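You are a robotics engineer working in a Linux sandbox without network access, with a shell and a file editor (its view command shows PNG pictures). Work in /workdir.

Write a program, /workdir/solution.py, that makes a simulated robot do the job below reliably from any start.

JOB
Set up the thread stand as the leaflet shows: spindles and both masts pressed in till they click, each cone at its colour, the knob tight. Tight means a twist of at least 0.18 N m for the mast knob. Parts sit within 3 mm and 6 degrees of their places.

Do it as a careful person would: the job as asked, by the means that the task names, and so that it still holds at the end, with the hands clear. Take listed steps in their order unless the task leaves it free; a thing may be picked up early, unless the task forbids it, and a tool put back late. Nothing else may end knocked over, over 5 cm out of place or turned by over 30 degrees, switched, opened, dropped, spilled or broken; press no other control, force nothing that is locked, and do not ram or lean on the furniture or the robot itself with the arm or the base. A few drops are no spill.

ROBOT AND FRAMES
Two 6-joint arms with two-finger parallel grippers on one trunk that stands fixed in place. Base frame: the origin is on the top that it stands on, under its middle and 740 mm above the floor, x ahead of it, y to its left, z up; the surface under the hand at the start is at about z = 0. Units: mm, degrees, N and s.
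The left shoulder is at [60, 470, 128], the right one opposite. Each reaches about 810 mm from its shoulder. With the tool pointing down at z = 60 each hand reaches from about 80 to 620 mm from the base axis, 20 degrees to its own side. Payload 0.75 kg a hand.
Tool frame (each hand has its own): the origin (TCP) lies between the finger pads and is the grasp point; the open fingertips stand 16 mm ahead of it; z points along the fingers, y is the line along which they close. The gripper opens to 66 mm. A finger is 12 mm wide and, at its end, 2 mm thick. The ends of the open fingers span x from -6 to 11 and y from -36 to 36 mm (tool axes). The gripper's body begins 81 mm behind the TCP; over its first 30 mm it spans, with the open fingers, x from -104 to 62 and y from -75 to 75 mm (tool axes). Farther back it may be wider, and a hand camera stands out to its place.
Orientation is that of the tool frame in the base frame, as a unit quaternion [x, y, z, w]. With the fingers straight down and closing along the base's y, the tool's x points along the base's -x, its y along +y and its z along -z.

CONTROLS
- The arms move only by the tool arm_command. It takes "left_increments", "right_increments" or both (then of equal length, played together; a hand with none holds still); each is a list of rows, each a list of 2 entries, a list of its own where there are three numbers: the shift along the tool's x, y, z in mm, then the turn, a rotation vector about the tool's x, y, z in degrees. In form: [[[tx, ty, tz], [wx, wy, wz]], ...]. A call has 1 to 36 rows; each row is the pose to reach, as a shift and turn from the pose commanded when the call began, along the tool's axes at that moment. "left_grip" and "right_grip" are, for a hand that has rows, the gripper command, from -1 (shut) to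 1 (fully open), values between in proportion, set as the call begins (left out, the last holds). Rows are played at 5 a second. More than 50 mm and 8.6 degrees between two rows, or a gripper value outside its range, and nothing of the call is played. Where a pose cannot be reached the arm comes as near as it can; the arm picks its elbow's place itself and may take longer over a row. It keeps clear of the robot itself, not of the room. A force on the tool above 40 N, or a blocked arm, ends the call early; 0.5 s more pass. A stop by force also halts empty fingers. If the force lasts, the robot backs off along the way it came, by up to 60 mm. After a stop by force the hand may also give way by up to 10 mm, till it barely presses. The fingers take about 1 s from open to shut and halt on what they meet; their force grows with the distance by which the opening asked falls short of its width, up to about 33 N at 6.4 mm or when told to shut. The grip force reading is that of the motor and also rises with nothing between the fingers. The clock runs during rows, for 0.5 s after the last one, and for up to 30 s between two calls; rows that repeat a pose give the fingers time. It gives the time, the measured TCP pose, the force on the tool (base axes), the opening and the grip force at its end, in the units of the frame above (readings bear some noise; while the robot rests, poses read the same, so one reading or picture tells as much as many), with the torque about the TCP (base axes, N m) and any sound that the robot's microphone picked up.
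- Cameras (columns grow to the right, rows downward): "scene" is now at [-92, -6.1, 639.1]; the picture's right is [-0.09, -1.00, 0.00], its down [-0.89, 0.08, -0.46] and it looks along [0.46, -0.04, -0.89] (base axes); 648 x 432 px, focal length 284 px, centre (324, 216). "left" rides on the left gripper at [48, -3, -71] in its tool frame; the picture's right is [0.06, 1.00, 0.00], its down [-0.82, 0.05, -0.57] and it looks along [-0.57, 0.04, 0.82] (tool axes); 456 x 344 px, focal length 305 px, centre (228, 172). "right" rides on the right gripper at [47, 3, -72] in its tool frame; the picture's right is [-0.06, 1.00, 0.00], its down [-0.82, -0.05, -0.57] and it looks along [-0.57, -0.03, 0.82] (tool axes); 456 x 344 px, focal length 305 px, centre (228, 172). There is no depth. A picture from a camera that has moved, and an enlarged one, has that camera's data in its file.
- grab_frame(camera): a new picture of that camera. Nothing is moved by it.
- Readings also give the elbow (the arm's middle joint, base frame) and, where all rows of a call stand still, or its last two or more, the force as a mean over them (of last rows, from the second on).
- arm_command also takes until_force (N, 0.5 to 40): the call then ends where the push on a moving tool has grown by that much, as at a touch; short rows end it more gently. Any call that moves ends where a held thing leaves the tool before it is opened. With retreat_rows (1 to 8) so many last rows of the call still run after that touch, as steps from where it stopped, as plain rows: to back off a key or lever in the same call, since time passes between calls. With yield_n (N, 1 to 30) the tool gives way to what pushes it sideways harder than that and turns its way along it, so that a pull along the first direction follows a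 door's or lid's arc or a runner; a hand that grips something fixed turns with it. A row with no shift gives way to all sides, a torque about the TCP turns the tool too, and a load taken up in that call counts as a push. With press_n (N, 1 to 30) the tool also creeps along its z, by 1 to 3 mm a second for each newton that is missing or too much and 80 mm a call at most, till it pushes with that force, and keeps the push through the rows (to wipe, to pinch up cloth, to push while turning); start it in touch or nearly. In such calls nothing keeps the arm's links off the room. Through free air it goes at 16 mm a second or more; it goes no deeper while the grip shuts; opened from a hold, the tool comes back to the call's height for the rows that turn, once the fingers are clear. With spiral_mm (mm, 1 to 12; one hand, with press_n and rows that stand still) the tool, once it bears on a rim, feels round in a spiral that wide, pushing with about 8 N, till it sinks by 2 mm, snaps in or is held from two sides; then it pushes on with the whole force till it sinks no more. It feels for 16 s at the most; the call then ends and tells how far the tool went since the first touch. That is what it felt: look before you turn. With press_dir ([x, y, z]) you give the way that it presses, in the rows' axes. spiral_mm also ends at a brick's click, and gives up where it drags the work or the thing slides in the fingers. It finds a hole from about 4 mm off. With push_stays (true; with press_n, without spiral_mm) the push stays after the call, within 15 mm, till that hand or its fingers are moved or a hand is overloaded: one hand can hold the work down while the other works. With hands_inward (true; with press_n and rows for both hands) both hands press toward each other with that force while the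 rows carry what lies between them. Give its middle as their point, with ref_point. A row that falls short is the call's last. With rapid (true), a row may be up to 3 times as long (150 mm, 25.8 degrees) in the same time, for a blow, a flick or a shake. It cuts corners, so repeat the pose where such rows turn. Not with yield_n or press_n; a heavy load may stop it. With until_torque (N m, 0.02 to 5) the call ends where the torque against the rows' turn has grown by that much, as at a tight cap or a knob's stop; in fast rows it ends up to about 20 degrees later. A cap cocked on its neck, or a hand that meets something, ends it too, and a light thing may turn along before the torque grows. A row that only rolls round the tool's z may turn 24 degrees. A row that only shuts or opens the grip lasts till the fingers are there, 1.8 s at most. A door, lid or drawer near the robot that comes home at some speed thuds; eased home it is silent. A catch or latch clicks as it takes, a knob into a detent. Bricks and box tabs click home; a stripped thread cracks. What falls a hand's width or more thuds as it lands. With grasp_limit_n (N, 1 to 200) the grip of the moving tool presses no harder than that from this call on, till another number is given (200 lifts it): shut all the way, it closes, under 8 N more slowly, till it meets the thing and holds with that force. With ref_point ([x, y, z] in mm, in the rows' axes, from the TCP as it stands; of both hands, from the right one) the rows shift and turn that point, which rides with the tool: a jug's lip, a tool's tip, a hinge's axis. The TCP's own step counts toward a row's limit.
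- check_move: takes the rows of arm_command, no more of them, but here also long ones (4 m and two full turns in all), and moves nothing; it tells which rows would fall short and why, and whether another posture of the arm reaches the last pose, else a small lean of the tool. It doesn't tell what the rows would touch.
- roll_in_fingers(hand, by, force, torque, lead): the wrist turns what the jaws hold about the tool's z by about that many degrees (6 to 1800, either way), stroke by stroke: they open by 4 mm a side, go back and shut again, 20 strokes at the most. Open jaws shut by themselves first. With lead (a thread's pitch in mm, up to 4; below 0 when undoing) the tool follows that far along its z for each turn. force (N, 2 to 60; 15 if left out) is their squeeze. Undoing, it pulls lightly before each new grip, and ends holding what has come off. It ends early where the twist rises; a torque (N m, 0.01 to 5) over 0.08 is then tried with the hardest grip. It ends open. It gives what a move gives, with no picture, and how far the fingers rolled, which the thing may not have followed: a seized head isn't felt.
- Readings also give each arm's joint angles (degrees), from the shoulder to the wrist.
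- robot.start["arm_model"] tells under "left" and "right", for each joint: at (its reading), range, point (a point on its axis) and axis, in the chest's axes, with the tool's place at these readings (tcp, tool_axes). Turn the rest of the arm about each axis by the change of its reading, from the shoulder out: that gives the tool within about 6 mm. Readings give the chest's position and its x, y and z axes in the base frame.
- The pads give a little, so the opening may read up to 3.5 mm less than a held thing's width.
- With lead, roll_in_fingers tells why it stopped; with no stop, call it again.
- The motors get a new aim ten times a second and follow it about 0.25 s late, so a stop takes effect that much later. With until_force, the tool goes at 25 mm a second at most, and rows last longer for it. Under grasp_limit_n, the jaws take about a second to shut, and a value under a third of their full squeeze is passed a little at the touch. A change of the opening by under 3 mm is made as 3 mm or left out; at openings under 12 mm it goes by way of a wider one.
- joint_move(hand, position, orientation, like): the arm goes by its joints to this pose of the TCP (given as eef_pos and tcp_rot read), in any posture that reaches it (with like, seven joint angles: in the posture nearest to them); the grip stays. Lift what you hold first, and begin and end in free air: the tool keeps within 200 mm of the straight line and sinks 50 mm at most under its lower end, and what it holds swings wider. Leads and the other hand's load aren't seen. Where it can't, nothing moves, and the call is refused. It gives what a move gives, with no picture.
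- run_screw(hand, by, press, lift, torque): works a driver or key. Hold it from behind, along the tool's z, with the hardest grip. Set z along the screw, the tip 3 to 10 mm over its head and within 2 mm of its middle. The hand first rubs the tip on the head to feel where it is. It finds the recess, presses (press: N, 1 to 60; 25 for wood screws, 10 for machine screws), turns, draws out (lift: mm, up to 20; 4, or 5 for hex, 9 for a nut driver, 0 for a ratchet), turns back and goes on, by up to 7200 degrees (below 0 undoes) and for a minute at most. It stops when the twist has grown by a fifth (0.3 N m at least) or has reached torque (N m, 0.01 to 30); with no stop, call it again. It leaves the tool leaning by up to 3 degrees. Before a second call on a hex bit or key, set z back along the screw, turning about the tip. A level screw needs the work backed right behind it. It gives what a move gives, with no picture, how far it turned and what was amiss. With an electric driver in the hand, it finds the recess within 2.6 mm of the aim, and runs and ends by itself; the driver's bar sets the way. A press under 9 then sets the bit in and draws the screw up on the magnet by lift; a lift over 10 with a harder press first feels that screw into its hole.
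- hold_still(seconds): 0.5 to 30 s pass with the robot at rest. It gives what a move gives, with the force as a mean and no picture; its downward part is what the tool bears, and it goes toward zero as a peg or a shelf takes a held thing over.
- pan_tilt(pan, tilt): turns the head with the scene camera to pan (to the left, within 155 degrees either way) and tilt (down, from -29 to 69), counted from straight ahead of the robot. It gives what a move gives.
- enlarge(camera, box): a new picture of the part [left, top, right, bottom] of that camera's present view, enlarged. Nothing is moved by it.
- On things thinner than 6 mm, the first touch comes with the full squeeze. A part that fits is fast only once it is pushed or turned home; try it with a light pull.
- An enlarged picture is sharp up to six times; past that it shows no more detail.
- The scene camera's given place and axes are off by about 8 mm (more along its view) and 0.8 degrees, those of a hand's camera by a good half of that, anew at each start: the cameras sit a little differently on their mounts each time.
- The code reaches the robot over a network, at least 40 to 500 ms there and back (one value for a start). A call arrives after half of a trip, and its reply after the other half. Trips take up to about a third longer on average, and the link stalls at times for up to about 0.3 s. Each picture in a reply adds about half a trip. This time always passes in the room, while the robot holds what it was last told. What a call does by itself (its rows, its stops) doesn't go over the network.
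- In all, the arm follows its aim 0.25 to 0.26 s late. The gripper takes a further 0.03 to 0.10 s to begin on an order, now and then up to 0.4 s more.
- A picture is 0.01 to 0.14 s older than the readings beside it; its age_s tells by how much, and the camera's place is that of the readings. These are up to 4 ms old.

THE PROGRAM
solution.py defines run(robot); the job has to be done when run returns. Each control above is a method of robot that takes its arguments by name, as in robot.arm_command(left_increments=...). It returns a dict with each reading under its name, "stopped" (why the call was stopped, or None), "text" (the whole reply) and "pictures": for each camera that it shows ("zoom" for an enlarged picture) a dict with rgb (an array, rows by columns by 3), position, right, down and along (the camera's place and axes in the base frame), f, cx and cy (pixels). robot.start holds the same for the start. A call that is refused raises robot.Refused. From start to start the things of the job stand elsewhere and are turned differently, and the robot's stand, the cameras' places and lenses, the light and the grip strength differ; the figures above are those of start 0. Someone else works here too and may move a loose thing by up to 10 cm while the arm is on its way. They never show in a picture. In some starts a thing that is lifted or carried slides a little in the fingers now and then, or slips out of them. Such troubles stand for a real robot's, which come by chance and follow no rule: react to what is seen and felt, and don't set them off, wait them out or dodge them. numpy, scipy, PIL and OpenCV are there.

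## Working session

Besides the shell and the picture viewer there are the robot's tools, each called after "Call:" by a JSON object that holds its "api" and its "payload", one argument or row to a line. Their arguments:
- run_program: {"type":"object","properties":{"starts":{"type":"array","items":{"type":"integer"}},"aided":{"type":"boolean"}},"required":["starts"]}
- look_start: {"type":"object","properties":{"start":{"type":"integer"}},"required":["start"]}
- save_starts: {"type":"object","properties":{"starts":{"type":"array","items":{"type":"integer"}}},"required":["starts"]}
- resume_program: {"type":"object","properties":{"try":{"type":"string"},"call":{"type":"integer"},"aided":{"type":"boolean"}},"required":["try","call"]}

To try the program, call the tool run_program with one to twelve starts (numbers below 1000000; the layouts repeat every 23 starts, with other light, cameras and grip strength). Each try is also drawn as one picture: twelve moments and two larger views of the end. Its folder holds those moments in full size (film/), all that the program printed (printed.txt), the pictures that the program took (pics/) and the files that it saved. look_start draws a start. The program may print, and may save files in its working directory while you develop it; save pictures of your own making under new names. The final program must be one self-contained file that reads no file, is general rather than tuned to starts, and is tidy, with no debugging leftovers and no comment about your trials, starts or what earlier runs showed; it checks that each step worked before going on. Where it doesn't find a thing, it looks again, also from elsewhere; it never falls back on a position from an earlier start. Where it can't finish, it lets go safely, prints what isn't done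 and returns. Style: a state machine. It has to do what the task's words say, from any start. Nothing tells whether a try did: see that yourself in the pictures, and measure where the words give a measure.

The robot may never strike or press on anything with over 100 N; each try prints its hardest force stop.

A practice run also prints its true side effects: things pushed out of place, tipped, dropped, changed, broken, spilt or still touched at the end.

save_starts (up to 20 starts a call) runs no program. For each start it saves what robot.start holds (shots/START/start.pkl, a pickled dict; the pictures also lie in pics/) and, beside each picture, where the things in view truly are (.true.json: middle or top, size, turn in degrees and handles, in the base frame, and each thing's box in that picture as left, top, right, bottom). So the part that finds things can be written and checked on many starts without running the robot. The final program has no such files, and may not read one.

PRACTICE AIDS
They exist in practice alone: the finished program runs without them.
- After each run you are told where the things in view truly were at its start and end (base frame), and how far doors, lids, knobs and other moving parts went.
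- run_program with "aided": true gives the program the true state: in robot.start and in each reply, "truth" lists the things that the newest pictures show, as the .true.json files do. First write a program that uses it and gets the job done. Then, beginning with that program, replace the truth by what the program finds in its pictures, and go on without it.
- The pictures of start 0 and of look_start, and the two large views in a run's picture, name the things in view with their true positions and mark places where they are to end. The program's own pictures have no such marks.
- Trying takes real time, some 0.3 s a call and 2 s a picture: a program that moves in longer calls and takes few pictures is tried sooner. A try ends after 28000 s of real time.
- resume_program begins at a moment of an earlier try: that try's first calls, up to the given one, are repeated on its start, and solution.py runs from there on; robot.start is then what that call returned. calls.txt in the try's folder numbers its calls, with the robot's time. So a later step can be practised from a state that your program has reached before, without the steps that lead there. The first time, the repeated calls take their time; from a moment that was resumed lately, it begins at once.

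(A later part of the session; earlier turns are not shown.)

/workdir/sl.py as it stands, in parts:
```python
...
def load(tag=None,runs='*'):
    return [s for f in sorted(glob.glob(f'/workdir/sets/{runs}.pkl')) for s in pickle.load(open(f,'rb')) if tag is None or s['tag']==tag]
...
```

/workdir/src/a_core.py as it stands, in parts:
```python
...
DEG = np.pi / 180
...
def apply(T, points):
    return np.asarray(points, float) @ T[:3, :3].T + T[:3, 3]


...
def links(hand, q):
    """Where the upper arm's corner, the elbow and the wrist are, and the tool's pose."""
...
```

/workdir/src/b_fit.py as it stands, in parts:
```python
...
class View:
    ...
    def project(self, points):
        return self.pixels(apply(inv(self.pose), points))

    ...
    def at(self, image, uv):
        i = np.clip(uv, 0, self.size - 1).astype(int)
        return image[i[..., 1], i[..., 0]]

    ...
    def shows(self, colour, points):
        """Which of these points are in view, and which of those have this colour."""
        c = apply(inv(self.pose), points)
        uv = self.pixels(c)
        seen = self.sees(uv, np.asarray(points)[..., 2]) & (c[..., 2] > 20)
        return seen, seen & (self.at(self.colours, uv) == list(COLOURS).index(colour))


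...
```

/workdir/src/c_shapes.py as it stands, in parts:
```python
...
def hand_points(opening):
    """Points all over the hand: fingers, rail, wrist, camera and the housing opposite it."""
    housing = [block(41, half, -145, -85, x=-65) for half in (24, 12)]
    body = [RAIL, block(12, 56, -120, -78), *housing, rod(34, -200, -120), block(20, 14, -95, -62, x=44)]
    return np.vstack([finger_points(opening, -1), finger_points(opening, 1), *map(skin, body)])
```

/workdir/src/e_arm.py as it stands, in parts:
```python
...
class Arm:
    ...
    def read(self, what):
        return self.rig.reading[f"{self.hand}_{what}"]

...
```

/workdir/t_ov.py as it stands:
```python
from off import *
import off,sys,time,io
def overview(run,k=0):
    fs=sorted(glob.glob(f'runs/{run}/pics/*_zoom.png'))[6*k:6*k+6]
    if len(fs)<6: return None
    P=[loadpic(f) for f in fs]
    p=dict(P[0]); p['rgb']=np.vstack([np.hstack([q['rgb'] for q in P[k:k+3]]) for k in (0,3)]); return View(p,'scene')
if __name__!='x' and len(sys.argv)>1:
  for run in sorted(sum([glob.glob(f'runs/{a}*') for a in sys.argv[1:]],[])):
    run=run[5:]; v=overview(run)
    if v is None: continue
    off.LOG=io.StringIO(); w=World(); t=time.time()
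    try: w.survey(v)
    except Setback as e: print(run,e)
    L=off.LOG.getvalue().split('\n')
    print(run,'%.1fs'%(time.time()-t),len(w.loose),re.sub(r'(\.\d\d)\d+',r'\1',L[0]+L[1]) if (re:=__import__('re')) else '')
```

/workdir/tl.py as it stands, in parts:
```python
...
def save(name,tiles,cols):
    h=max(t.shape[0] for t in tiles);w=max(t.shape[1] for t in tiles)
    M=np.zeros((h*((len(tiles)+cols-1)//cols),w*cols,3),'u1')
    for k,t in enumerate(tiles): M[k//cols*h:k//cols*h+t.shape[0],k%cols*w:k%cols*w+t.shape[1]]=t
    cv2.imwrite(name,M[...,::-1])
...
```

Call:
{"api": "run_program", "payload": {
  "starts": [2,3,5,7,8,9,10,11]
}}

```text
start 2: the program ran to its end; ended at 1087 s after 531 calls; force stops 0; side effects: none; picture: runs/033_start2/film.png
truly, at the start (base frame, mm): thread stand base middle [343.0, 31.0, 20.0], turned -91.0 degrees; cone holder middle [392.0, -355.0, 16.0], turned -105.0 degrees; overlock cone middle [385.0, 315.0, 48.0], turned -83.0 degrees; cone holder middle [458.0, -460.0, 16.0], turned 153.0 degrees; overlock cone middle [291.0, 288.0, 48.0], turned -74.0 degrees; cone holder middle [484.0, 6.0, 16.0], turned -91.0 degrees; overlock cone middle [387.0, 406.0, 48.0], turned 93.0 degrees; cone holder middle [240.0, -169.0, 16.0], turned 98.0 degrees; overlock cone middle [297.0, 488.0, 48.0], turned 175.0 degrees; thread guide bar middle [170.0, 85.0, 7.0], turned -59.0 degrees; spindle middle [480.0, -203.0, 59.0], turned -78.0 degrees; spindle middle [488.0, -240.0, 59.0], turned -78.0 degrees; spindle middle [495.0, -277.0, 59.0], turned -78.0 degrees; spindle middle [503.0, -314.0, 59.0], turned -78.0 degrees; lower mast middle [511.0, -353.0, 83.0], turned -78.0 degrees; mast extension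 middle [309.0, -390.0, 58.0], turned -106.0 degrees
truly, at the end (base frame, mm): thread stand base middle [314.0, -127.0, 20.0], turned -85.0 degrees; cone holder middle [323.0, -186.0, 39.0], turned -129.0 degrees; overlock cone middle [304.0, 17.0, 75.0], turned -123.0 degrees; cone holder middle [330.0, -270.0, 39.0], turned -172.0 degrees; overlock cone middle [312.0, -68.0, 75.0], turned -69.0 degrees; overlock cone middle [324.0, -187.0, 75.0], turned 84.0 degrees; overlock cone middle [331.0, -271.0, 75.0], turned 31.0 degrees; thread guide bar middle [317.0, -126.0, 248.0], turned -85.0 degrees; lower mast middle [317.0, -126.0, 90.0], turned 5.0 degrees; mast extension middle [317.0, -126.0, 209.0], turned -85.0 degrees; mast knob middle [266.0, -241.0, 15.0], turned 137.0 degrees; leaflet middle [591.0, 269.0, 133.0], turned -96.0 degrees; spindle block middle [494.0, -280.0, 13.0], turned -78.0 degrees
place: the right arm was stopped: stopped in row 16 (right hand): the held thing left the tool; the commanded pose is now the measured one
inspect: the knob is not in its place
choose: no knob is to be seen
choose: no knob is to be seen
choose: no knob is to be seen
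choose: no knob is to be seen
Not done: 1 x knob

start 3: the program ran to its end; ended at 780 s after 381 calls; force stops 4, the hardest at 40 N; side effects: none; picture: runs/033_start3/film.png
truly, at the start (base frame, mm): thread stand base middle [294.0, -5.0, 20.0], turned -90.0 degrees; cone holder middle [502.0, -167.0, 16.0], turned -117.0 degrees; overlock cone middle [341.0, 274.0, 48.0], turned -106.0 degrees; cone holder middle [11.0, -195.0, 16.0], turned 80.0 degrees; overlock cone middle [98.0, 224.0, 48.0], turned 128.0 degrees; cone holder middle [262.0, -267.0, 16.0], turned 111.0 degrees; overlock cone middle [302.0, 418.0, 48.0], turned -13.0 degrees; cone holder middle [274.0, -519.0, 16.0], turned -41.0 degrees; overlock cone middle [65.0, 329.0, 48.0], turned -64.0 degrees; thread guide bar middle [107.0, 0.0, 7.0], turned 97.0 degrees; spindle middle [361.0, -294.0, 59.0], turned -70.0 degrees; spindle middle [374.0, -329.0, 59.0], turned -70.0 degrees; spindle middle [387.0, -365.0, 59.0], turned -70.0 degrees; spindle middle [400.0, -401.0, 59.0], turned -70.0 degrees; lower mast middle [414.0, -438.0, 83.0], turned -70.0 degrees; mast extension middle [303.0, -424.0, 58.0], turned -121.0 degrees
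truly, at the end (base frame, mm): thread stand base middle [232.0, -85.0, 20.0], turned -69.0 degrees; cone holder middle [257.0, -139.0, 39.0], turned -96.0 degrees; overlock cone middle [341.0, 274.0, 48.0], turned -106.0 degrees; cone holder middle [214.0, -28.0, 39.0], turned 55.0 degrees; overlock cone middle [98.0, 224.0, 48.0], turned 128.0 degrees; cone holder middle [184.0, 53.0, 39.0], turned 130.0 degrees; overlock cone middle [317.0, 346.0, 48.0], turned -15.0 degrees; cone holder middle [287.0, -219.0, 39.0], turned 10.0 degrees; overlock cone middle [316.0, 46.0, 48.0], turned 71.0 degrees; thread guide bar middle [107.0, 0.0, 7.0], turned 97.0 degrees; spindle middle [184.0, 52.0, 56.0], turned -25.0 degrees; spindle middle [214.0, -27.0, 56.0], turned -24.0 degrees; spindle middle [257.0, -140.0, 56.0], turned -23.0 degrees; spindle middle [287.0, -219.0, 56.0], turned -52.0 degrees; lower mast middle [413.0, -439.0, 83.0], turned -69.0 degrees; mast extension middle [303.0, -424.0, 58.0], turned -121.0 degrees
pick: the left arm was stopped: stopped in row 32 (left hand): the arm was blocked (forearm on something outside); the commanded pose is now the measured one
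pick: the left arm was stopped: stopped in row 6 (left hand): the force on the tool passed its limit at 40 N (the readings are from after the stop); the commanded pose is now the measured one
pick: the left arm was stopped: stopped in row 5 (left hand): the force on the tool passed its limit at 40 N (the readings are from after the stop); the commanded pose is now the measured one
pick: the left arm was stopped: stopped in row 6 (left hand): the force on the tool passed its limit at 40 N (the readings are from after the stop); the commanded pose is now the measured one
pick: the left arm was stopped: stopped in row 5 (left hand): the force on the tool passed its limit at 40 N (the readings are from after the stop); the commanded pose is now the measured one
place: the left arm was stopped: stopped in row 15 (left hand): the held thing left the tool; the commanded pose is now the measured one
Not done: 4 x cone, 1 x lower mast, 1 x mast extension, 1 x guide bar, 1 x knob

start 5: the program ran to its end; ended at 1252 s after 620 calls; force stops 0; side effects: none; picture: runs/033_start5/film.png
truly, at the start (base frame, mm): thread stand base middle [373.0, 34.0, 20.0], turned -96.0 degrees; cone holder middle [158.0, -109.0, 16.0], turned 161.0 degrees; overlock cone middle [414.0, 300.0, 48.0], turned 146.0 degrees; cone holder middle [186.0, -306.0, 16.0], turned -32.0 degrees; overlock cone middle [203.0, 277.0, 48.0], turned 85.0 degrees; cone holder middle [579.0, -158.0, 16.0], turned -119.0 degrees; overlock cone middle [353.0, 442.0, 48.0], turned 8.0 degrees; cone holder middle [161.0, -202.0, 16.0], turned 148.0 degrees; overlock cone middle [184.0, 375.0, 48.0], turned -147.0 degrees; thread guide bar middle [156.0, 81.0, 7.0], turned -122.0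 degrees; spindle middle [393.0, -229.0, 59.0], turned -87.0 degrees; spindle middle [395.0, -267.0, 59.0], turned -87.0 degrees; spindle middle [397.0, -305.0, 59.0], turned -87.0 degrees; spindle middle [399.0, -343.0, 59.0], turned -87.0 degrees; lower mast middle [401.0, -383.0, 83.0], turned -87.0 degrees; mast extension middle [334.0, -301.0, 58.0], turned -53.0 degrees
truly, at the end (base frame, mm): thread stand base middle [291.0, -97.0, 20.0], turned -105.0 degrees; overlock cone middle [333.0, 40.0, 75.0], turned 116.0 degrees; cone holder middle [278.0, -155.0, 39.0], turned -149.0 degrees; overlock cone middle [312.0, -40.0, 75.0], turned -166.0 degrees; cone holder middle [256.0, -237.0, 39.0], turned -89.0 degrees; overlock cone middle [278.0, -156.0, 75.0], turned -4.0 degrees; overlock cone middle [255.0, -237.0, 75.0], turned -105.0 degrees; thread guide bar middle [294.0, -97.0, 248.0], turned -106.0 degrees; lower mast middle [294.0, -98.0, 90.0], turned -15.0 degrees; mast extension middle [294.0, -98.0, 209.0], turned -15.0 degrees; mast knob middle [294.0, -98.0, 264.0], turned -11.0 degrees; spindle block middle [396.0, -308.0, 13.0], turned -87.0 degrees; leaflet middle [596.0, 290.0, 133.0], turned -96.0 degrees
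The thread stand is set up.

start 7: the program ran to its end; ended at 1446 s after 723 calls; force stops 1, the hardest at 41 N; side effects: none; picture: runs/033_start7/film.png
truly, at the start (base frame, mm): thread stand base middle [522.0, -22.0, 20.0], turned -11.0 degrees; cone holder middle [547.0, -221.0, 16.0], turned 141.0 degrees; overlock cone middle [357.0, 182.0, 48.0], turned -120.0 degrees; cone holder middle [146.0, -122.0, 16.0], turned 164.0 degrees; overlock cone middle [242.0, 272.0, 48.0], turned 4.0 degrees; cone holder middle [137.0, 0.0, 16.0], turned -39.0 degrees; overlock cone middle [319.0, 394.0, 48.0], turned -53.0 degrees; cone holder middle [283.0, -173.0, 16.0], turned 109.0 degrees; overlock cone middle [300.0, 494.0, 48.0], turned 2.0 degrees; thread guide bar middle [269.0, 42.0, 7.0], turned -93.0 degrees; spindle middle [419.0, -210.0, 59.0], turned -91.0 degrees; spindle middle [418.0, -248.0, 59.0], turned -91.0 degrees; spindle middle [418.0, -286.0, 59.0], turned -91.0 degrees; spindle middle [417.0, -324.0, 59.0], turned -91.0 degrees; lower mast middle [416.0, -364.0, 83.0], turned -91.0 degrees; mast extension middle [292.0, -346.0, 58.0], turned -112.0 degrees
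truly, at the end (base frame, mm): thread stand base middle [261.0, -84.0, 20.0], turned 24.0 degrees; overlock cone middle [127.0, -138.0, 75.0], turned 174.0 degrees; overlock cone middle [205.0, -106.0, 75.0], turned 28.0 degrees; overlock cone middle [315.0, -56.0, 75.0], turned -14.0 degrees; cone holder middle [392.0, -23.0, 39.0], turned 69.0 degrees; overlock cone middle [394.0, -22.0, 75.0], turned 10.0 degrees; thread guide bar middle [259.0, -81.0, 248.0], turned 23.0 degrees; lower mast middle [259.0, -81.0, 90.0], turned -66.0 degrees; mast extension middle [259.0, -81.0, 209.0], turned -67.0 degrees; mast knob middle [259.0, -81.0, 264.0], turned -14.0 degrees; leaflet middle [543.0, 294.0, 133.0], turned -85.0 degrees; spindle block middle [417.0, -288.0, 13.0], turned -91.0 degrees
press: the spindle did not click
place: the yellow cone does not go into its place
pick: the purple cone is not where it was
The thread stand is set up.

start 8: the program ran to its end; ended at 1374 s after 631 calls; force stops 0; side effects: none; picture: runs/033_start8/film.png
truly, at the start (base frame, mm): thread stand base middle [334.0, 42.0, 20.0], turned -92.0 degrees; cone holder middle [214.0, -410.0, 16.0], turned 47.0 degrees; overlock cone middle [432.0, 299.0, 48.0], turned -99.0 degrees; cone holder middle [554.0, -193.0, 16.0], turned -17.0 degrees; overlock cone middle [248.0, 281.0, 48.0], turned 104.0 degrees; cone holder middle [465.0, -7.0, 16.0], turned 113.0 degrees; overlock cone middle [379.0, 465.0, 48.0], turned 37.0 degrees; cone holder middle [163.0, -306.0, 16.0], turned -17.0 degrees; overlock cone middle [233.0, 486.0, 48.0], turned 21.0 degrees; thread guide bar middle [194.0, 29.0, 7.0], turned 107.0 degrees; spindle middle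 [401.0, -258.0, 59.0], turned -89.0 degrees; spindle middle [402.0, -296.0, 59.0], turned -89.0 degrees; spindle middle [403.0, -334.0, 59.0], turned -89.0 degrees; spindle middle [403.0, -372.0, 59.0], turned -89.0 degrees; lower mast middle [404.0, -412.0, 83.0], turned -89.0 degrees; mast extension middle [335.0, -352.0, 58.0], turned -71.0 degrees
truly, at the end (base frame, mm): thread stand base middle [226.0, -71.0, 20.0], turned -57.0 degrees; cone holder middle [261.0, -120.0, 39.0], turned -11.0 degrees; overlock cone middle [150.0, 52.0, 75.0], turned -156.0 degrees; cone holder middle [308.0, -191.0, 39.0], turned -29.0 degrees; overlock cone middle [194.0, -19.0, 75.0], turned -163.0 degrees; overlock cone middle [261.0, -121.0, 75.0], turned -4.0 degrees; cone holder middle [150.0, 53.0, 39.0], turned 2.0 degrees; overlock cone middle [309.0, -191.0, 75.0], turned -51.0 degrees; thread guide bar middle [229.0, -69.0, 248.0], turned 122.0 degrees; spindle middle [150.0, 53.0, 56.0], turned -42.0 degrees; lower mast middle [229.0, -69.0, 90.0], turned -57.0 degrees; mast extension middle [229.0, -69.0, 209.0], turned -57.0 degrees; mast knob middle [229.0, -69.0, 264.0], turned -137.0 degrees; spindle block middle [402.0, -336.0, 13.0], turned -89.0 degrees; leaflet middle [616.0, 362.0, 133.0], turned -94.0 degrees
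haul: the base is not where it was
pick: the cone holder is not where it was
The thread stand is set up.

start 9: the program ran to its end; ended at 1368 s after 820 calls; force stops 0; side effects: overlock orange is still touched; picture: runs/033_start9/film.png
truly, at the start (base frame, mm): thread stand base middle [425.0, -77.0, 20.0], turned 156.0 degrees; cone holder middle [30.0, -221.0, 16.0], turned -129.0 degrees; overlock cone middle [327.0, 184.0, 48.0], turned -107.0 degrees; cone holder middle [211.0, -281.0, 16.0], turned 49.0 degrees; overlock cone middle [182.0, 206.0, 48.0], turned -95.0 degrees; cone holder middle [121.0, 13.0, 16.0], turned -20.0 degrees; overlock cone middle [337.0, 341.0, 48.0], turned -122.0 degrees; cone holder middle [110.0, -294.0, 16.0], turned 22.0 degrees; overlock cone middle [230.0, 326.0, 48.0], turned 57.0 degrees; thread guide bar middle [196.0, -1.0, 7.0], turned -92.0 degrees; spindle middle [444.0, -273.0, 59.0], turned -116.0 degrees; spindle middle [428.0, -307.0, 59.0], turned -116.0 degrees; spindle middle [411.0, -342.0, 59.0], turned -116.0 degrees; spindle middle [395.0, -376.0, 59.0], turned -116.0 degrees; lower mast middle [377.0, -412.0, 83.0], turned -116.0 degrees; mast extension middle [214.0, -386.0, 58.0], turned -70.0 degrees
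truly, at the end (base frame, mm): thread stand base middle [288.0, -111.0, 20.0], turned 171.0 degrees; cone holder middle [144.0, -93.0, 39.0], turned -152.0 degrees; overlock cone middle [316.0, 153.0, 54.0], turned -120.0 degrees; cone holder middle [431.0, -137.0, 39.0], turned 41.0 degrees; overlock cone middle [182.0, 206.0, 48.0], turned -95.0 degrees; cone holder middle [347.0, -123.0, 39.0], turned -122.0 degrees; overlock cone middle [337.0, 341.0, 48.0], turned -122.0 degrees; cone holder middle [228.0, -105.0, 39.0], turned 121.0 degrees; overlock cone middle [230.0, 326.0, 48.0], turned 57.0 degrees; thread guide bar middle [221.0, -211.0, 7.0], turned -15.0 degrees; spindle middle [431.0, -136.0, 56.0], turned -82.0 degrees; spindle middle [228.0, -106.0, 56.0], turned -70.0 degrees; spindle middle [144.0, -93.0, 56.0], turned 157.0 degrees; lower mast middle [376.0, -413.0, 83.0], turned -116.0 degrees; mast extension middle [214.0, -386.0, 58.0], turned -70.0 degrees; mast knob middle [227.0, -451.0, 9.0], turned -164.0 degrees
place: the orange cone does not go into its place
place: the orange cone does not go into its place
place: the orange cone does not go into its place
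place: the orange cone does not go into its place
place: the orange cone does not go into its place
place: the orange cone does not go into its place
Not done: 4 x cone, 1 x lower mast, 1 x mast extension, 1 x guide bar, 1 x knob

start 10: the program ran to its end; ended at 1308 s after 679 calls; force stops 1, the hardest at 40 N; side effects: none; picture: runs/033_start10/film.png
truly, at the start (base frame, mm): thread stand base middle [319.0, 30.0, 20.0], turned -88.0 degrees; cone holder middle [573.0, -75.0, 16.0], turned -138.0 degrees; overlock cone middle [408.0, 299.0, 48.0], turned -112.0 degrees; cone holder middle [310.0, -393.0, 16.0], turned 117.0 degrees; overlock cone middle [201.0, 227.0, 48.0], turned -170.0 degrees; cone holder middle [490.0, -12.0, 16.0], turned 71.0 degrees; overlock cone middle [467.0, 405.0, 48.0], turned 171.0 degrees; cone holder middle [311.0, -210.0, 16.0], turned -103.0 degrees; overlock cone middle [260.0, 486.0, 48.0], turned 119.0 degrees; thread guide bar middle [174.0, -23.0, 7.0], turned -75.0 degrees; spindle middle [447.0, -203.0, 59.0], turned -107.0 degrees; spindle middle [436.0, -239.0, 59.0], turned -107.0 degrees; spindle middle [425.0, -275.0, 59.0], turned -107.0 degrees; spindle middle [415.0, -312.0, 59.0], turned -107.0 degrees; lower mast middle [403.0, -350.0, 83.0], turned -107.0 degrees; mast extension middle [259.0, -281.0, 58.0], turned -77.0 degrees
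truly, at the end (base frame, mm): thread stand base middle [205.0, -84.0, 20.0], turned -147.0 degrees; overlock cone middle [329.0, -9.0, 75.0], turned -149.0 degrees; overlock cone middle [258.0, -55.0, 75.0], turned -107.0 degrees; cone holder middle [258.0, -54.0, 39.0], turned -1.0 degrees; overlock cone middle [156.0, -121.0, 75.0], turned 98.0 degrees; cone holder middle [329.0, -8.0, 39.0], turned -145.0 degrees; overlock cone middle [85.0, -165.0, 75.0], turned 151.0 degrees; thread guide bar middle [207.0, -87.0, 248.0], turned -147.0 degrees; lower mast middle [207.0, -87.0, 90.0], turned -57.0 degrees; mast extension middle [207.0, -87.0, 209.0], turned -56.0 degrees; mast knob middle [207.0, -87.0, 264.0], turned 34.0 degrees; spindle block middle [423.0, -279.0, 13.0], turned -107.0 degrees; leaflet middle [627.0, 361.0, 133.0], turned -93.0 degrees
pick: the left arm was stopped: stopped in row 23 (left hand): the force on the tool passed its limit at 40 N (the readings are from after the stop); the commanded pose is now the measured one
The thread stand is set up.

start 11: the program ran to its end; ended at 1329 s after 600 calls; force stops 0; side effects: none; picture: runs/033_start11/film.png
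truly, at the start (base frame, mm): thread stand base middle [331.0, 21.0, 20.0], turned -89.0 degrees; cone holder middle [468.0, -108.0, 16.0], turned 80.0 degrees; overlock cone middle [381.0, 348.0, 48.0], turned -115.0 degrees; cone holder middle [178.0, -223.0, 16.0], turned 110.0 degrees; overlock cone middle [151.0, 295.0, 48.0], turned -175.0 degrees; cone holder middle [265.0, -229.0, 16.0], turned 80.0 degrees; overlock cone middle [445.0, 472.0, 48.0], turned -92.0 degrees; cone holder middle [97.0, -50.0, 16.0], turned -4.0 degrees; overlock cone middle [218.0, 414.0, 48.0], turned 110.0 degrees; thread guide bar middle [234.0, 30.0, 7.0], turned -86.0 degrees; spindle middle [473.0, -232.0, 59.0], turned -64.0 degrees; spindle middle [489.0, -266.0, 59.0], turned -64.0 degrees; spindle middle [506.0, -300.0, 59.0], turned -64.0 degrees; spindle middle [522.0, -335.0, 59.0], turned -64.0 degrees; lower mast middle [539.0, -371.0, 83.0], turned -64.0 degrees; mast extension middle [260.0, -386.0, 58.0], turned -52.0 degrees
truly, at the end (base frame, mm): thread stand base middle [369.0, -148.0, 20.0], turned -83.0 degrees; overlock cone middle [354.0, -5.0, 75.0], turned -153.0 degrees; overlock cone middle [366.0, -89.0, 75.0], turned -92.0 degrees; cone holder middle [379.0, -208.0, 39.0], turned 42.0 degrees; overlock cone middle [380.0, -209.0, 75.0], turned 155.0 degrees; cone holder middle [391.0, -292.0, 39.0], turned -102.0 degrees; overlock cone middle [392.0, -292.0, 75.0], turned 73.0 degrees; thread guide bar middle [373.0, -148.0, 248.0], turned -82.0 degrees; lower mast middle [372.0, -148.0, 90.0], turned 7.0 degrees; mast extension middle [372.0, -148.0, 209.0], turned 8.0 degrees; mast knob middle [372.0, -148.0, 264.0], turned 61.0 degrees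; spindle block middle [503.0, -303.0, 13.0], turned -64.0 degrees; leaflet middle [631.0, 254.0, 133.0], turned -99.0 degrees
The thread stand is set up.
```

```bash
cd /workdir; awk '/pick .* cone \[/&&!f{f=1} f' runs/033_start3/log.txt | grep -v "seen" | cut -c1-220 | head -120
```

```text
pick yellow cone [ 66.   328.17   0.  ] to None [315.  45.   0.] left -40.0 cost 2.1
   #302 cone q=0.89 n=91 d [-1.1  0.7  1.2  0.1 -0.  -0. ] at [ 66.9 329.    1.2]
      glide [-0.69  0.22 -1.08] [-0.6  0.  -0.1] z 85.4 [0.0, -2.8, -0.9]
   #304 cone q=0.84 n=76 d [-0.3  0.3 -0.5  0.2 -0.  -0. ] at [ 67.1 329.3   0.7]
      glide [-0.05 -0.4   0.37] [ 0.4 -0.1  0.2] z 81.1 [-0.8, -0.7, 1.6]
      glide [-0.01 -0.34  0.31] [-0.3  0.3  0.1] z 78.0 [-0.8, -3.0, 0.1]
      opening 0 44.5 32.6
      held [-0.84  0.2  -0.46  0.18  0.43 -0.06]
      glide [ 0.05 -0.66 -0.66] [ 0.1 -0.3  0.3] z 98.5 [-0.1, -0.5, -3.2]
== #308 place t=639
   #311 held_cone q=0.98 n=86 d [-1.2 -0.   0.2  0.4  0.6 -0. ] at [311.1  45.9  20.2]
      glide [-0.63  0.08 -1.43] [ 0.3 -0.1 -0.2] z 86.6 [0.8, -0.7, 0.8]
      glide [-1.31 -0.07  0.34] [ 0.2  0.1 -0.4] z 80.6 [0.4, -0.5, 1.1]
      glide [ 0.34 -0.18 -1.32] [-0.2  0.  -0. ] z 80.6 [0.3, -0.4, 1.1]
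      glide [ 0.07 -0.1   1.3 ] [-0.3  0.4  0.3] z 77.1 [3.5, -0.3, 7.7]
      opening 62 61.4 0.2
      glide [ 0.4  -0.55  4.47] [-0.5 -0.2  0.1] z 111.7 [-0.2, -0.7, -2.2]
== #318 choose t=662
== #318 pick t=662
pick purple cone [304.76 417.47   0.  ] to 60.0 [ 255.26 -140.72   26.  ] left 40.0 cost 2.0
      #319 arm_command ['the left forearm leant on something, up to 21 N', 'stopped in row 32 (left hand): the arm was blocked (forearm on something outside); the commanded pose is now the measured one']
SETBACK pick the left arm was stopped: stopped in row 32 (left hand): the arm was blocked (forearm on something outside); the commanded pose is now the measured one
== #319 recover t=669
      #321 arm_command ['the left forearm leant on something, up to 4 N']
      opening 66 66.0 0.0
== #321 survey t=672
== #328 choose t=676
== #328 pick t=676
pick purple cone [304.76 417.47   0.  ] to 60.0 [ 255.26 -140.72   26.  ] left 40.0 cost 2.1
      #330 arm_command ['stopped in row 6 (left hand): the force on the tool passed its limit at 40 N (the readings are from after the stop); the commanded pose is now the measured one']
SETBACK pick the left arm was stopped: stopped in row 6 (left hand): the force on the tool passed its limit at 40 N (the readings are from after the stop); the commanded pose is now the measured one
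== #330 recover t=689
      opening 66 66.0 0.0
== #332 survey t=692
== #339 choose t=697
== #339 pick t=697
pick purple cone [304.77 417.45   0.  ] to 60.0 [ 255.26 -140.72   26.  ] left 40.0 cost 2.1
      #341 arm_command ['stopped in row 5 (left hand): the force on the tool passed its limit at 40 N (the readings are from after the stop); the commanded pose is now the measured one']
SETBACK pick the left arm was stopped: stopped in row 5 (left hand): the force on the tool passed its limit at 40 N (the readings are from after the stop); the commanded pose is now the measured one
== #341 recover t=709
      opening 66 66.0 0.1
== #343 survey t=712
== #350 choose t=716
== #350 pick t=716
pick purple cone [304.76 417.47   0.  ] to 60.0 [ 255.26 -140.72   26.  ] left 40.0 cost 2.1
      #352 arm_command ['stopped in row 6 (left hand): the force on the tool passed its limit at 40 N (the readings are from after the stop); the commanded pose is now the measured one']
SETBACK pick the left arm was stopped: stopped in row 6 (left hand): the force on the tool passed its limit at 40 N (the readings are from after the stop); the commanded pose is now the measured one
== #352 recover t=729
      opening 66 66.0 0.0
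== #354 survey t=732
== #361 choose t=737
== #361 pick t=737
pick purple cone [304.76 417.47   0.  ] to 60.0 [ 255.26 -140.72   26.  ] left 40.0 cost 2.1
      #363 arm_command ['stopped in row 5 (left hand): the force on the tool passed its limit at 40 N (the readings are from after the stop); the commanded pose is now the measured one']
SETBACK pick the left arm was stopped: stopped in row 5 (left hand): the force on the tool passed its limit at 40 N (the readings are from after the stop); the commanded pose is now the measured one
== #363 recover t=749
      opening 66 66.0 0.0
== #365 survey t=752
== #372 choose t=757
== #372 pick t=757
pick purple cone [304.79 417.45   0.  ] to 60.0 [ 255.26 -140.72   26.  ] left 40.0 cost 2.0
      #373 arm_command ['the left forearm leant on something, up to 14 N']
   #374 cone q=0.85 n=70 d [ 2.6 -0.6 -0.3  0.1  0.  -0. ] at [304.9 414.8  -0.3]
      #375 arm_command ['the left forearm leant on something, up to 19 N']
      glide [-0.4   2.01 -1.27] [-0.4  0.4  0.5] z 87.1 [0.2, -0.2, 2.1]
   #376 cone q=0.72 n=63 d [-1.6 -0.2  0.7 -0.   0.   0. ] at [304.2 416.2   0.5]
      glide [ 0.01 -0.39 -0.98] [-0.2  0.1  0. ] z 84.0 [0.0, 0.5, 0.9]
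      glide [ 0.02  0.04 -0.09] [-0.1  0.1 -0. ] z 81.0 [0.1, 0.4, 1.6]
      opening 0 46.2 33.0
      held [-0.62  0.32  0.41  0.25  0.09 -0.04]
      glide [0.81 0.56 1.87] [ 0.2 -0.4  0. ] z 100.6 [0.1, -0.9, -3.1]
== #380 place t=776
      #381 arm_command ['heard: thud', 'stopped in row 15 (left hand): the held thing left the tool; the commanded pose is now the measured one']
SETBACK place the left arm was stopped: stopped in row 15 (left hand): the held thing left the tool; the commanded pose is now the measured one
```

View /workdir/runs/033_start3/film.png

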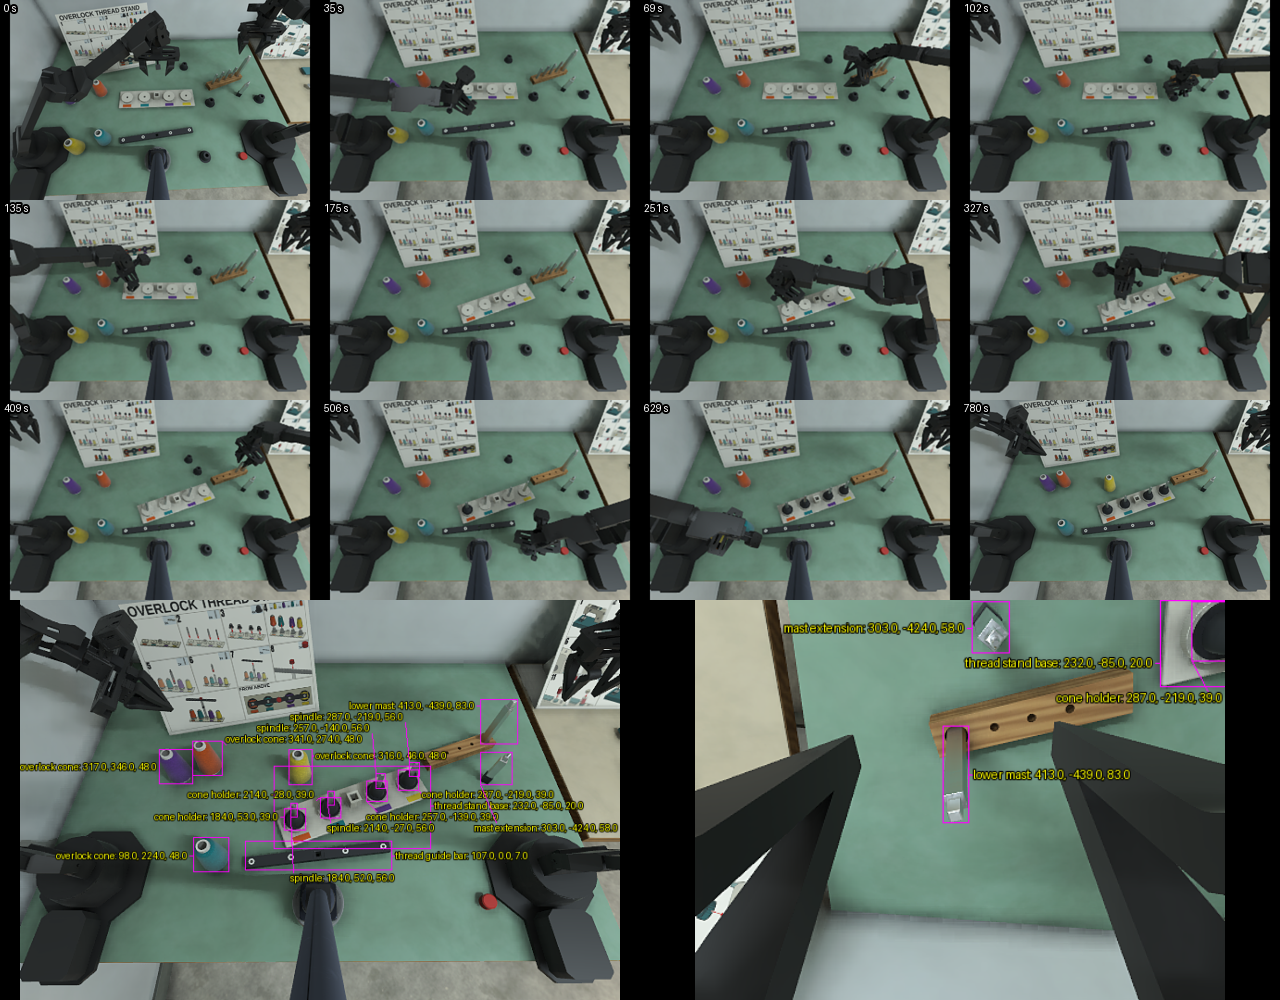

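```bash
cd /workdir && grep -h "leant\|passed its limit\|blocked\|left the tool\|thud" runs/03[23]_*/log.txt | cut -c1-200; cat > t_hit.py <<'E'
from off import *
import sys
for run,calls in (('033_start3',(319,321,330,341,352,363,373,375,381)),('033_start10',None)):
    T=pickle.load(open(f'runs/{run}/trace.pkl','rb'))
    for hand,aim,aims,q,F,stopped,op,n in T:
        if (calls and n in calls) or (not calls and stopped):
            c,e,w,S=links(hand,q); P=apply(S,hand_points(round(op)))
            ys=[links(hand,a) for a in aims]
            print(run,n,hand,'q',(q/DEG).round(),'corner',c.round(),'elbow',e.round(),'wrist',w.round(),'hand ymax',P[P[:,1].argmax()].round(),'F',F[:3],'| max y corner %.0f elbow %.0f wrist %.0f hand %.0f'%(max(l[0][1] for l in ys),max(l[1][1] for l in ys),max(l[2][1] for l in ys),max(apply(l[3],hand_points(round(op)))[:,1].max() for l in ys)))
E
python3 t_hit.py
```

```text
      #396 arm_command ['stopped in row 23 (left hand): the force on the tool passed its limit at 40 N (the readings are from after the stop); the commanded pose is now the measured one']
SETBACK pick the left arm was stopped: stopped in row 23 (left hand): the force on the tool passed its limit at 40 N (the readings are from after the stop); the commanded pose is now the measured one
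      #485 arm_command ['heard: thud', 'stopped in row 16 (right hand): the held thing left the tool; the commanded pose is now the measured one']
SETBACK place the right arm was stopped: stopped in row 16 (right hand): the held thing left the tool; the commanded pose is now the measured one
      #319 arm_command ['the left forearm leant on something, up to 21 N', 'stopped in row 32 (left hand): the arm was blocked (forearm on something outside); the commanded pose is now the measured on
SETBACK pick the left arm was stopped: stopped in row 32 (left hand): the arm was blocked (forearm on something outside); the commanded pose is now the measured one
      #321 arm_command ['the left forearm leant on something, up to 4 N']
      #330 arm_command ['stopped in row 6 (left hand): the force on the tool passed its limit at 40 N (the readings are from after the stop); the commanded pose is now the measured one']
SETBACK pick the left arm was stopped: stopped in row 6 (left hand): the force on the tool passed its limit at 40 N (the readings are from after the stop); the commanded pose is now the measured one
      #341 arm_command ['stopped in row 5 (left hand): the force on the tool passed its limit at 40 N (the readings are from after the stop); the commanded pose is now the measured one']
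SETBACK pick the left arm was stopped: stopped in row 5 (left hand): the force on the tool passed its limit at 40 N (the readings are from after the stop); the commanded pose is now the measured one
      #352 arm_command ['stopped in row 6 (left hand): the force on the tool passed its limit at 40 N (the readings are from after the stop); the commanded pose is now the measured one']
SETBACK pick the left arm was stopped: stopped in row 6 (left hand): the force on the tool passed its limit at 40 N (the readings are from after the stop); the commanded pose is now the measured one
      #363 arm_command ['stopped in row 5 (left hand): the force on the tool passed its limit at 40 N (the readings are from after the stop); the commanded pose is now the measured one']
SETBACK pick the left arm was stopped: stopped in row 5 (left hand): the force on the tool passed its limit at 40 N (the readings are from after the stop); the commanded pose is now the measured one
      #373 arm_command ['the left forearm leant on something, up to 14 N']
      #375 arm_command ['the left forearm leant on something, up to 19 N']
      #381 arm_command ['heard: thud', 'stopped in row 15 (left hand): the held thing left the tool; the commanded pose is now the measured one']
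SETBACK place the left arm was stopped: stopped in row 15 (left hand): the held thing left the tool; the commanded pose is now the measured one
      #286 arm_command ['stopped in row 6 (right hand): the force on the tool passed its limit at 41 N (the readings are from after the stop); the commanded pose is now the measured one']
033_start3 319 left q [ 27. -21. 134. -40.  80. 114.] corner [-34. 421. 409.] elbow [ 15. 447. 430.] wrist [261. 574. 313.] hand ymax [265. 600. 292.] F [-1.5, 0.1, -2.8] | max y corner 494 elbow 478 wrist 581 hand 607
033_start3 321 left q [ 27. -21. 133. -40.  80. 114.] corner [-34. 421. 409.] elbow [ 15. 447. 430.] wrist [261. 574. 315.] hand ymax [266. 601. 294.] F [0.4, -0.5, -0.6] | max y corner 420 elbow 446 wrist 573 hand 600
033_start3 330 left q [  3.  -4.  85.  -2.  98. -80.] corner [ 38. 469. 427.] elbow [ 97. 472. 432.] wrist [393. 490. 481.] hand ymax [383. 596. 423.] F [0.9, -0.1, 1.4] | max y corner 502 elbow 478 wrist 530 hand 637
033_start3 341 left q [  4.  -5.  85.  -2.  99. -71.] corner [ 32. 468. 427.] elbow [ 92. 472. 432.] wrist [386. 491. 488.] hand ymax [392. 598. 430.] F [-0.9, -0.7, -0.9] | max y corner 502 elbow 478 wrist 529 hand 637
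033_start3 352 left q [  3.  -4.  85.  -2.  99. -79.] corner [ 37. 469. 427.] elbow [ 96. 472. 432.] wrist [391. 490. 482.] hand ymax [383. 596. 424.] F [1.1, -0.2, 0.3] | max y corner 502 elbow 478 wrist 530 hand 637
033_start3 363 left q [  4.  -5.  85.  -2.  99. -75.] corner [ 34. 468. 427.] elbow [ 94. 472. 432.] wrist [388. 490. 485.] hand ymax [388. 597. 427.] F [0.6, 0.2, -0.9] | max y corner 502 elbow 478 wrist 530 hand 637
033_start3 373 left q [ 27. -16. 138. -42.  73. 120.] corner [-16. 431. 416.] elbow [ 35. 457. 433.] wrist [262. 575. 275.] hand ymax [266. 601. 254.] F [0.3, -2.7, 1.5] | max y corner 478 elbow 473 wrist 580 hand 606
033_start3 375 left q [ 22. -12. 143. -47.  64. 121.] corner [  2. 447. 421.] elbow [ 56. 468. 434.] wrist [267. 553. 238.] hand ymax [270. 580. 217.] F [0.2, -0.2, 2.1] | max y corner 447 elbow 468 wrist 572 hand 599
033_start3 381 left q [-11. -18. 116. -41.  73.  82.] corner [-28. 488. 414.] elbow [ 27. 477. 432.] wrist [318. 418. 386.] hand ymax [315. 444. 364.] F [-3.1, 1.4, -0.9] | max y corner 491 elbow 476 wrist 546 hand 573
033_start10 396 left q [ 30.  -8. 123. -26.  95. -27.] corner [ 26. 450. 425.] elbow [ 77. 480. 433.] wrist [311. 617. 306.] hand ymax [324. 666. 195.] F [-1.0, -2.7, -0.7] | max y corner 479 elbow 497 wrist 648 hand 701
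033_start10 672 right q [ 70.  12.  65.   0. 102. -63.] corner [  81. -414.  422.] elbow [ 101. -359.  410.] wrist [202. -85. 478.] hand ymax [147.  11. 365.] F [-1.1, -0.7, 0.8] | max y corner -416 elbow -362 wrist -89 hand 24
```

```bash
cd /workdir && cat > t_edge.py <<'E'
import sys; sys.argv=sys.argv[:1]
exec(open('t_ov.py').read())
tiles=[]
for run in sorted(glob.glob('runs/033*')+glob.glob('runs/032_start[14]')+glob.glob('runs/028_start0')+glob.glob('runs/022_start1[3678]')):
    run=run[5:]; v=overview(run)
    G=np.stack(np.meshgrid(np.arange(-60, 900, 3.), np.arange(-760, 800, 3.), indexing="ij"), -1)
    P=np.dstack([G,np.zeros(G.shape[:2])]); seen,hit=v.shows('table',P)
    img=v.at(v.rgb,v.project(P))*seen[...,None]; img=img.copy(); img[hit]=(img[hit]*(0.6,1.2,0.6)).clip(0,255)
    cnt=hit[(G[:,0,0]>100)&(G[:,0,0]<600)].sum(0)
    ys=G[0,:,1][cnt>15]; print(run,ys.min(),ys.max())
    img[:,np.abs(G[0,:,1]-600)<2]=(255,0,0); tiles.append(img[::-1,::-1].astype('u1'))
save('view/m.png',tiles,4)
E
python3 t_edge.py
```

```text
022_start13 -559.0 623.0
022_start16 -550.0 629.0
022_start17 -568.0 626.0
022_start18 -556.0 644.0
028_start0 -619.0 593.0
032_start1 -574.0 623.0
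032_start4 -559.0 641.0
033_start10 -553.0 659.0
033_start11 -559.0 632.0
033_start2 -562.0 647.0
033_start3 -586.0 590.0
033_start5 -565.0 653.0
033_start7 -553.0 632.0
033_start8 -550.0 629.0
033_start9 -604.0 587.0
```

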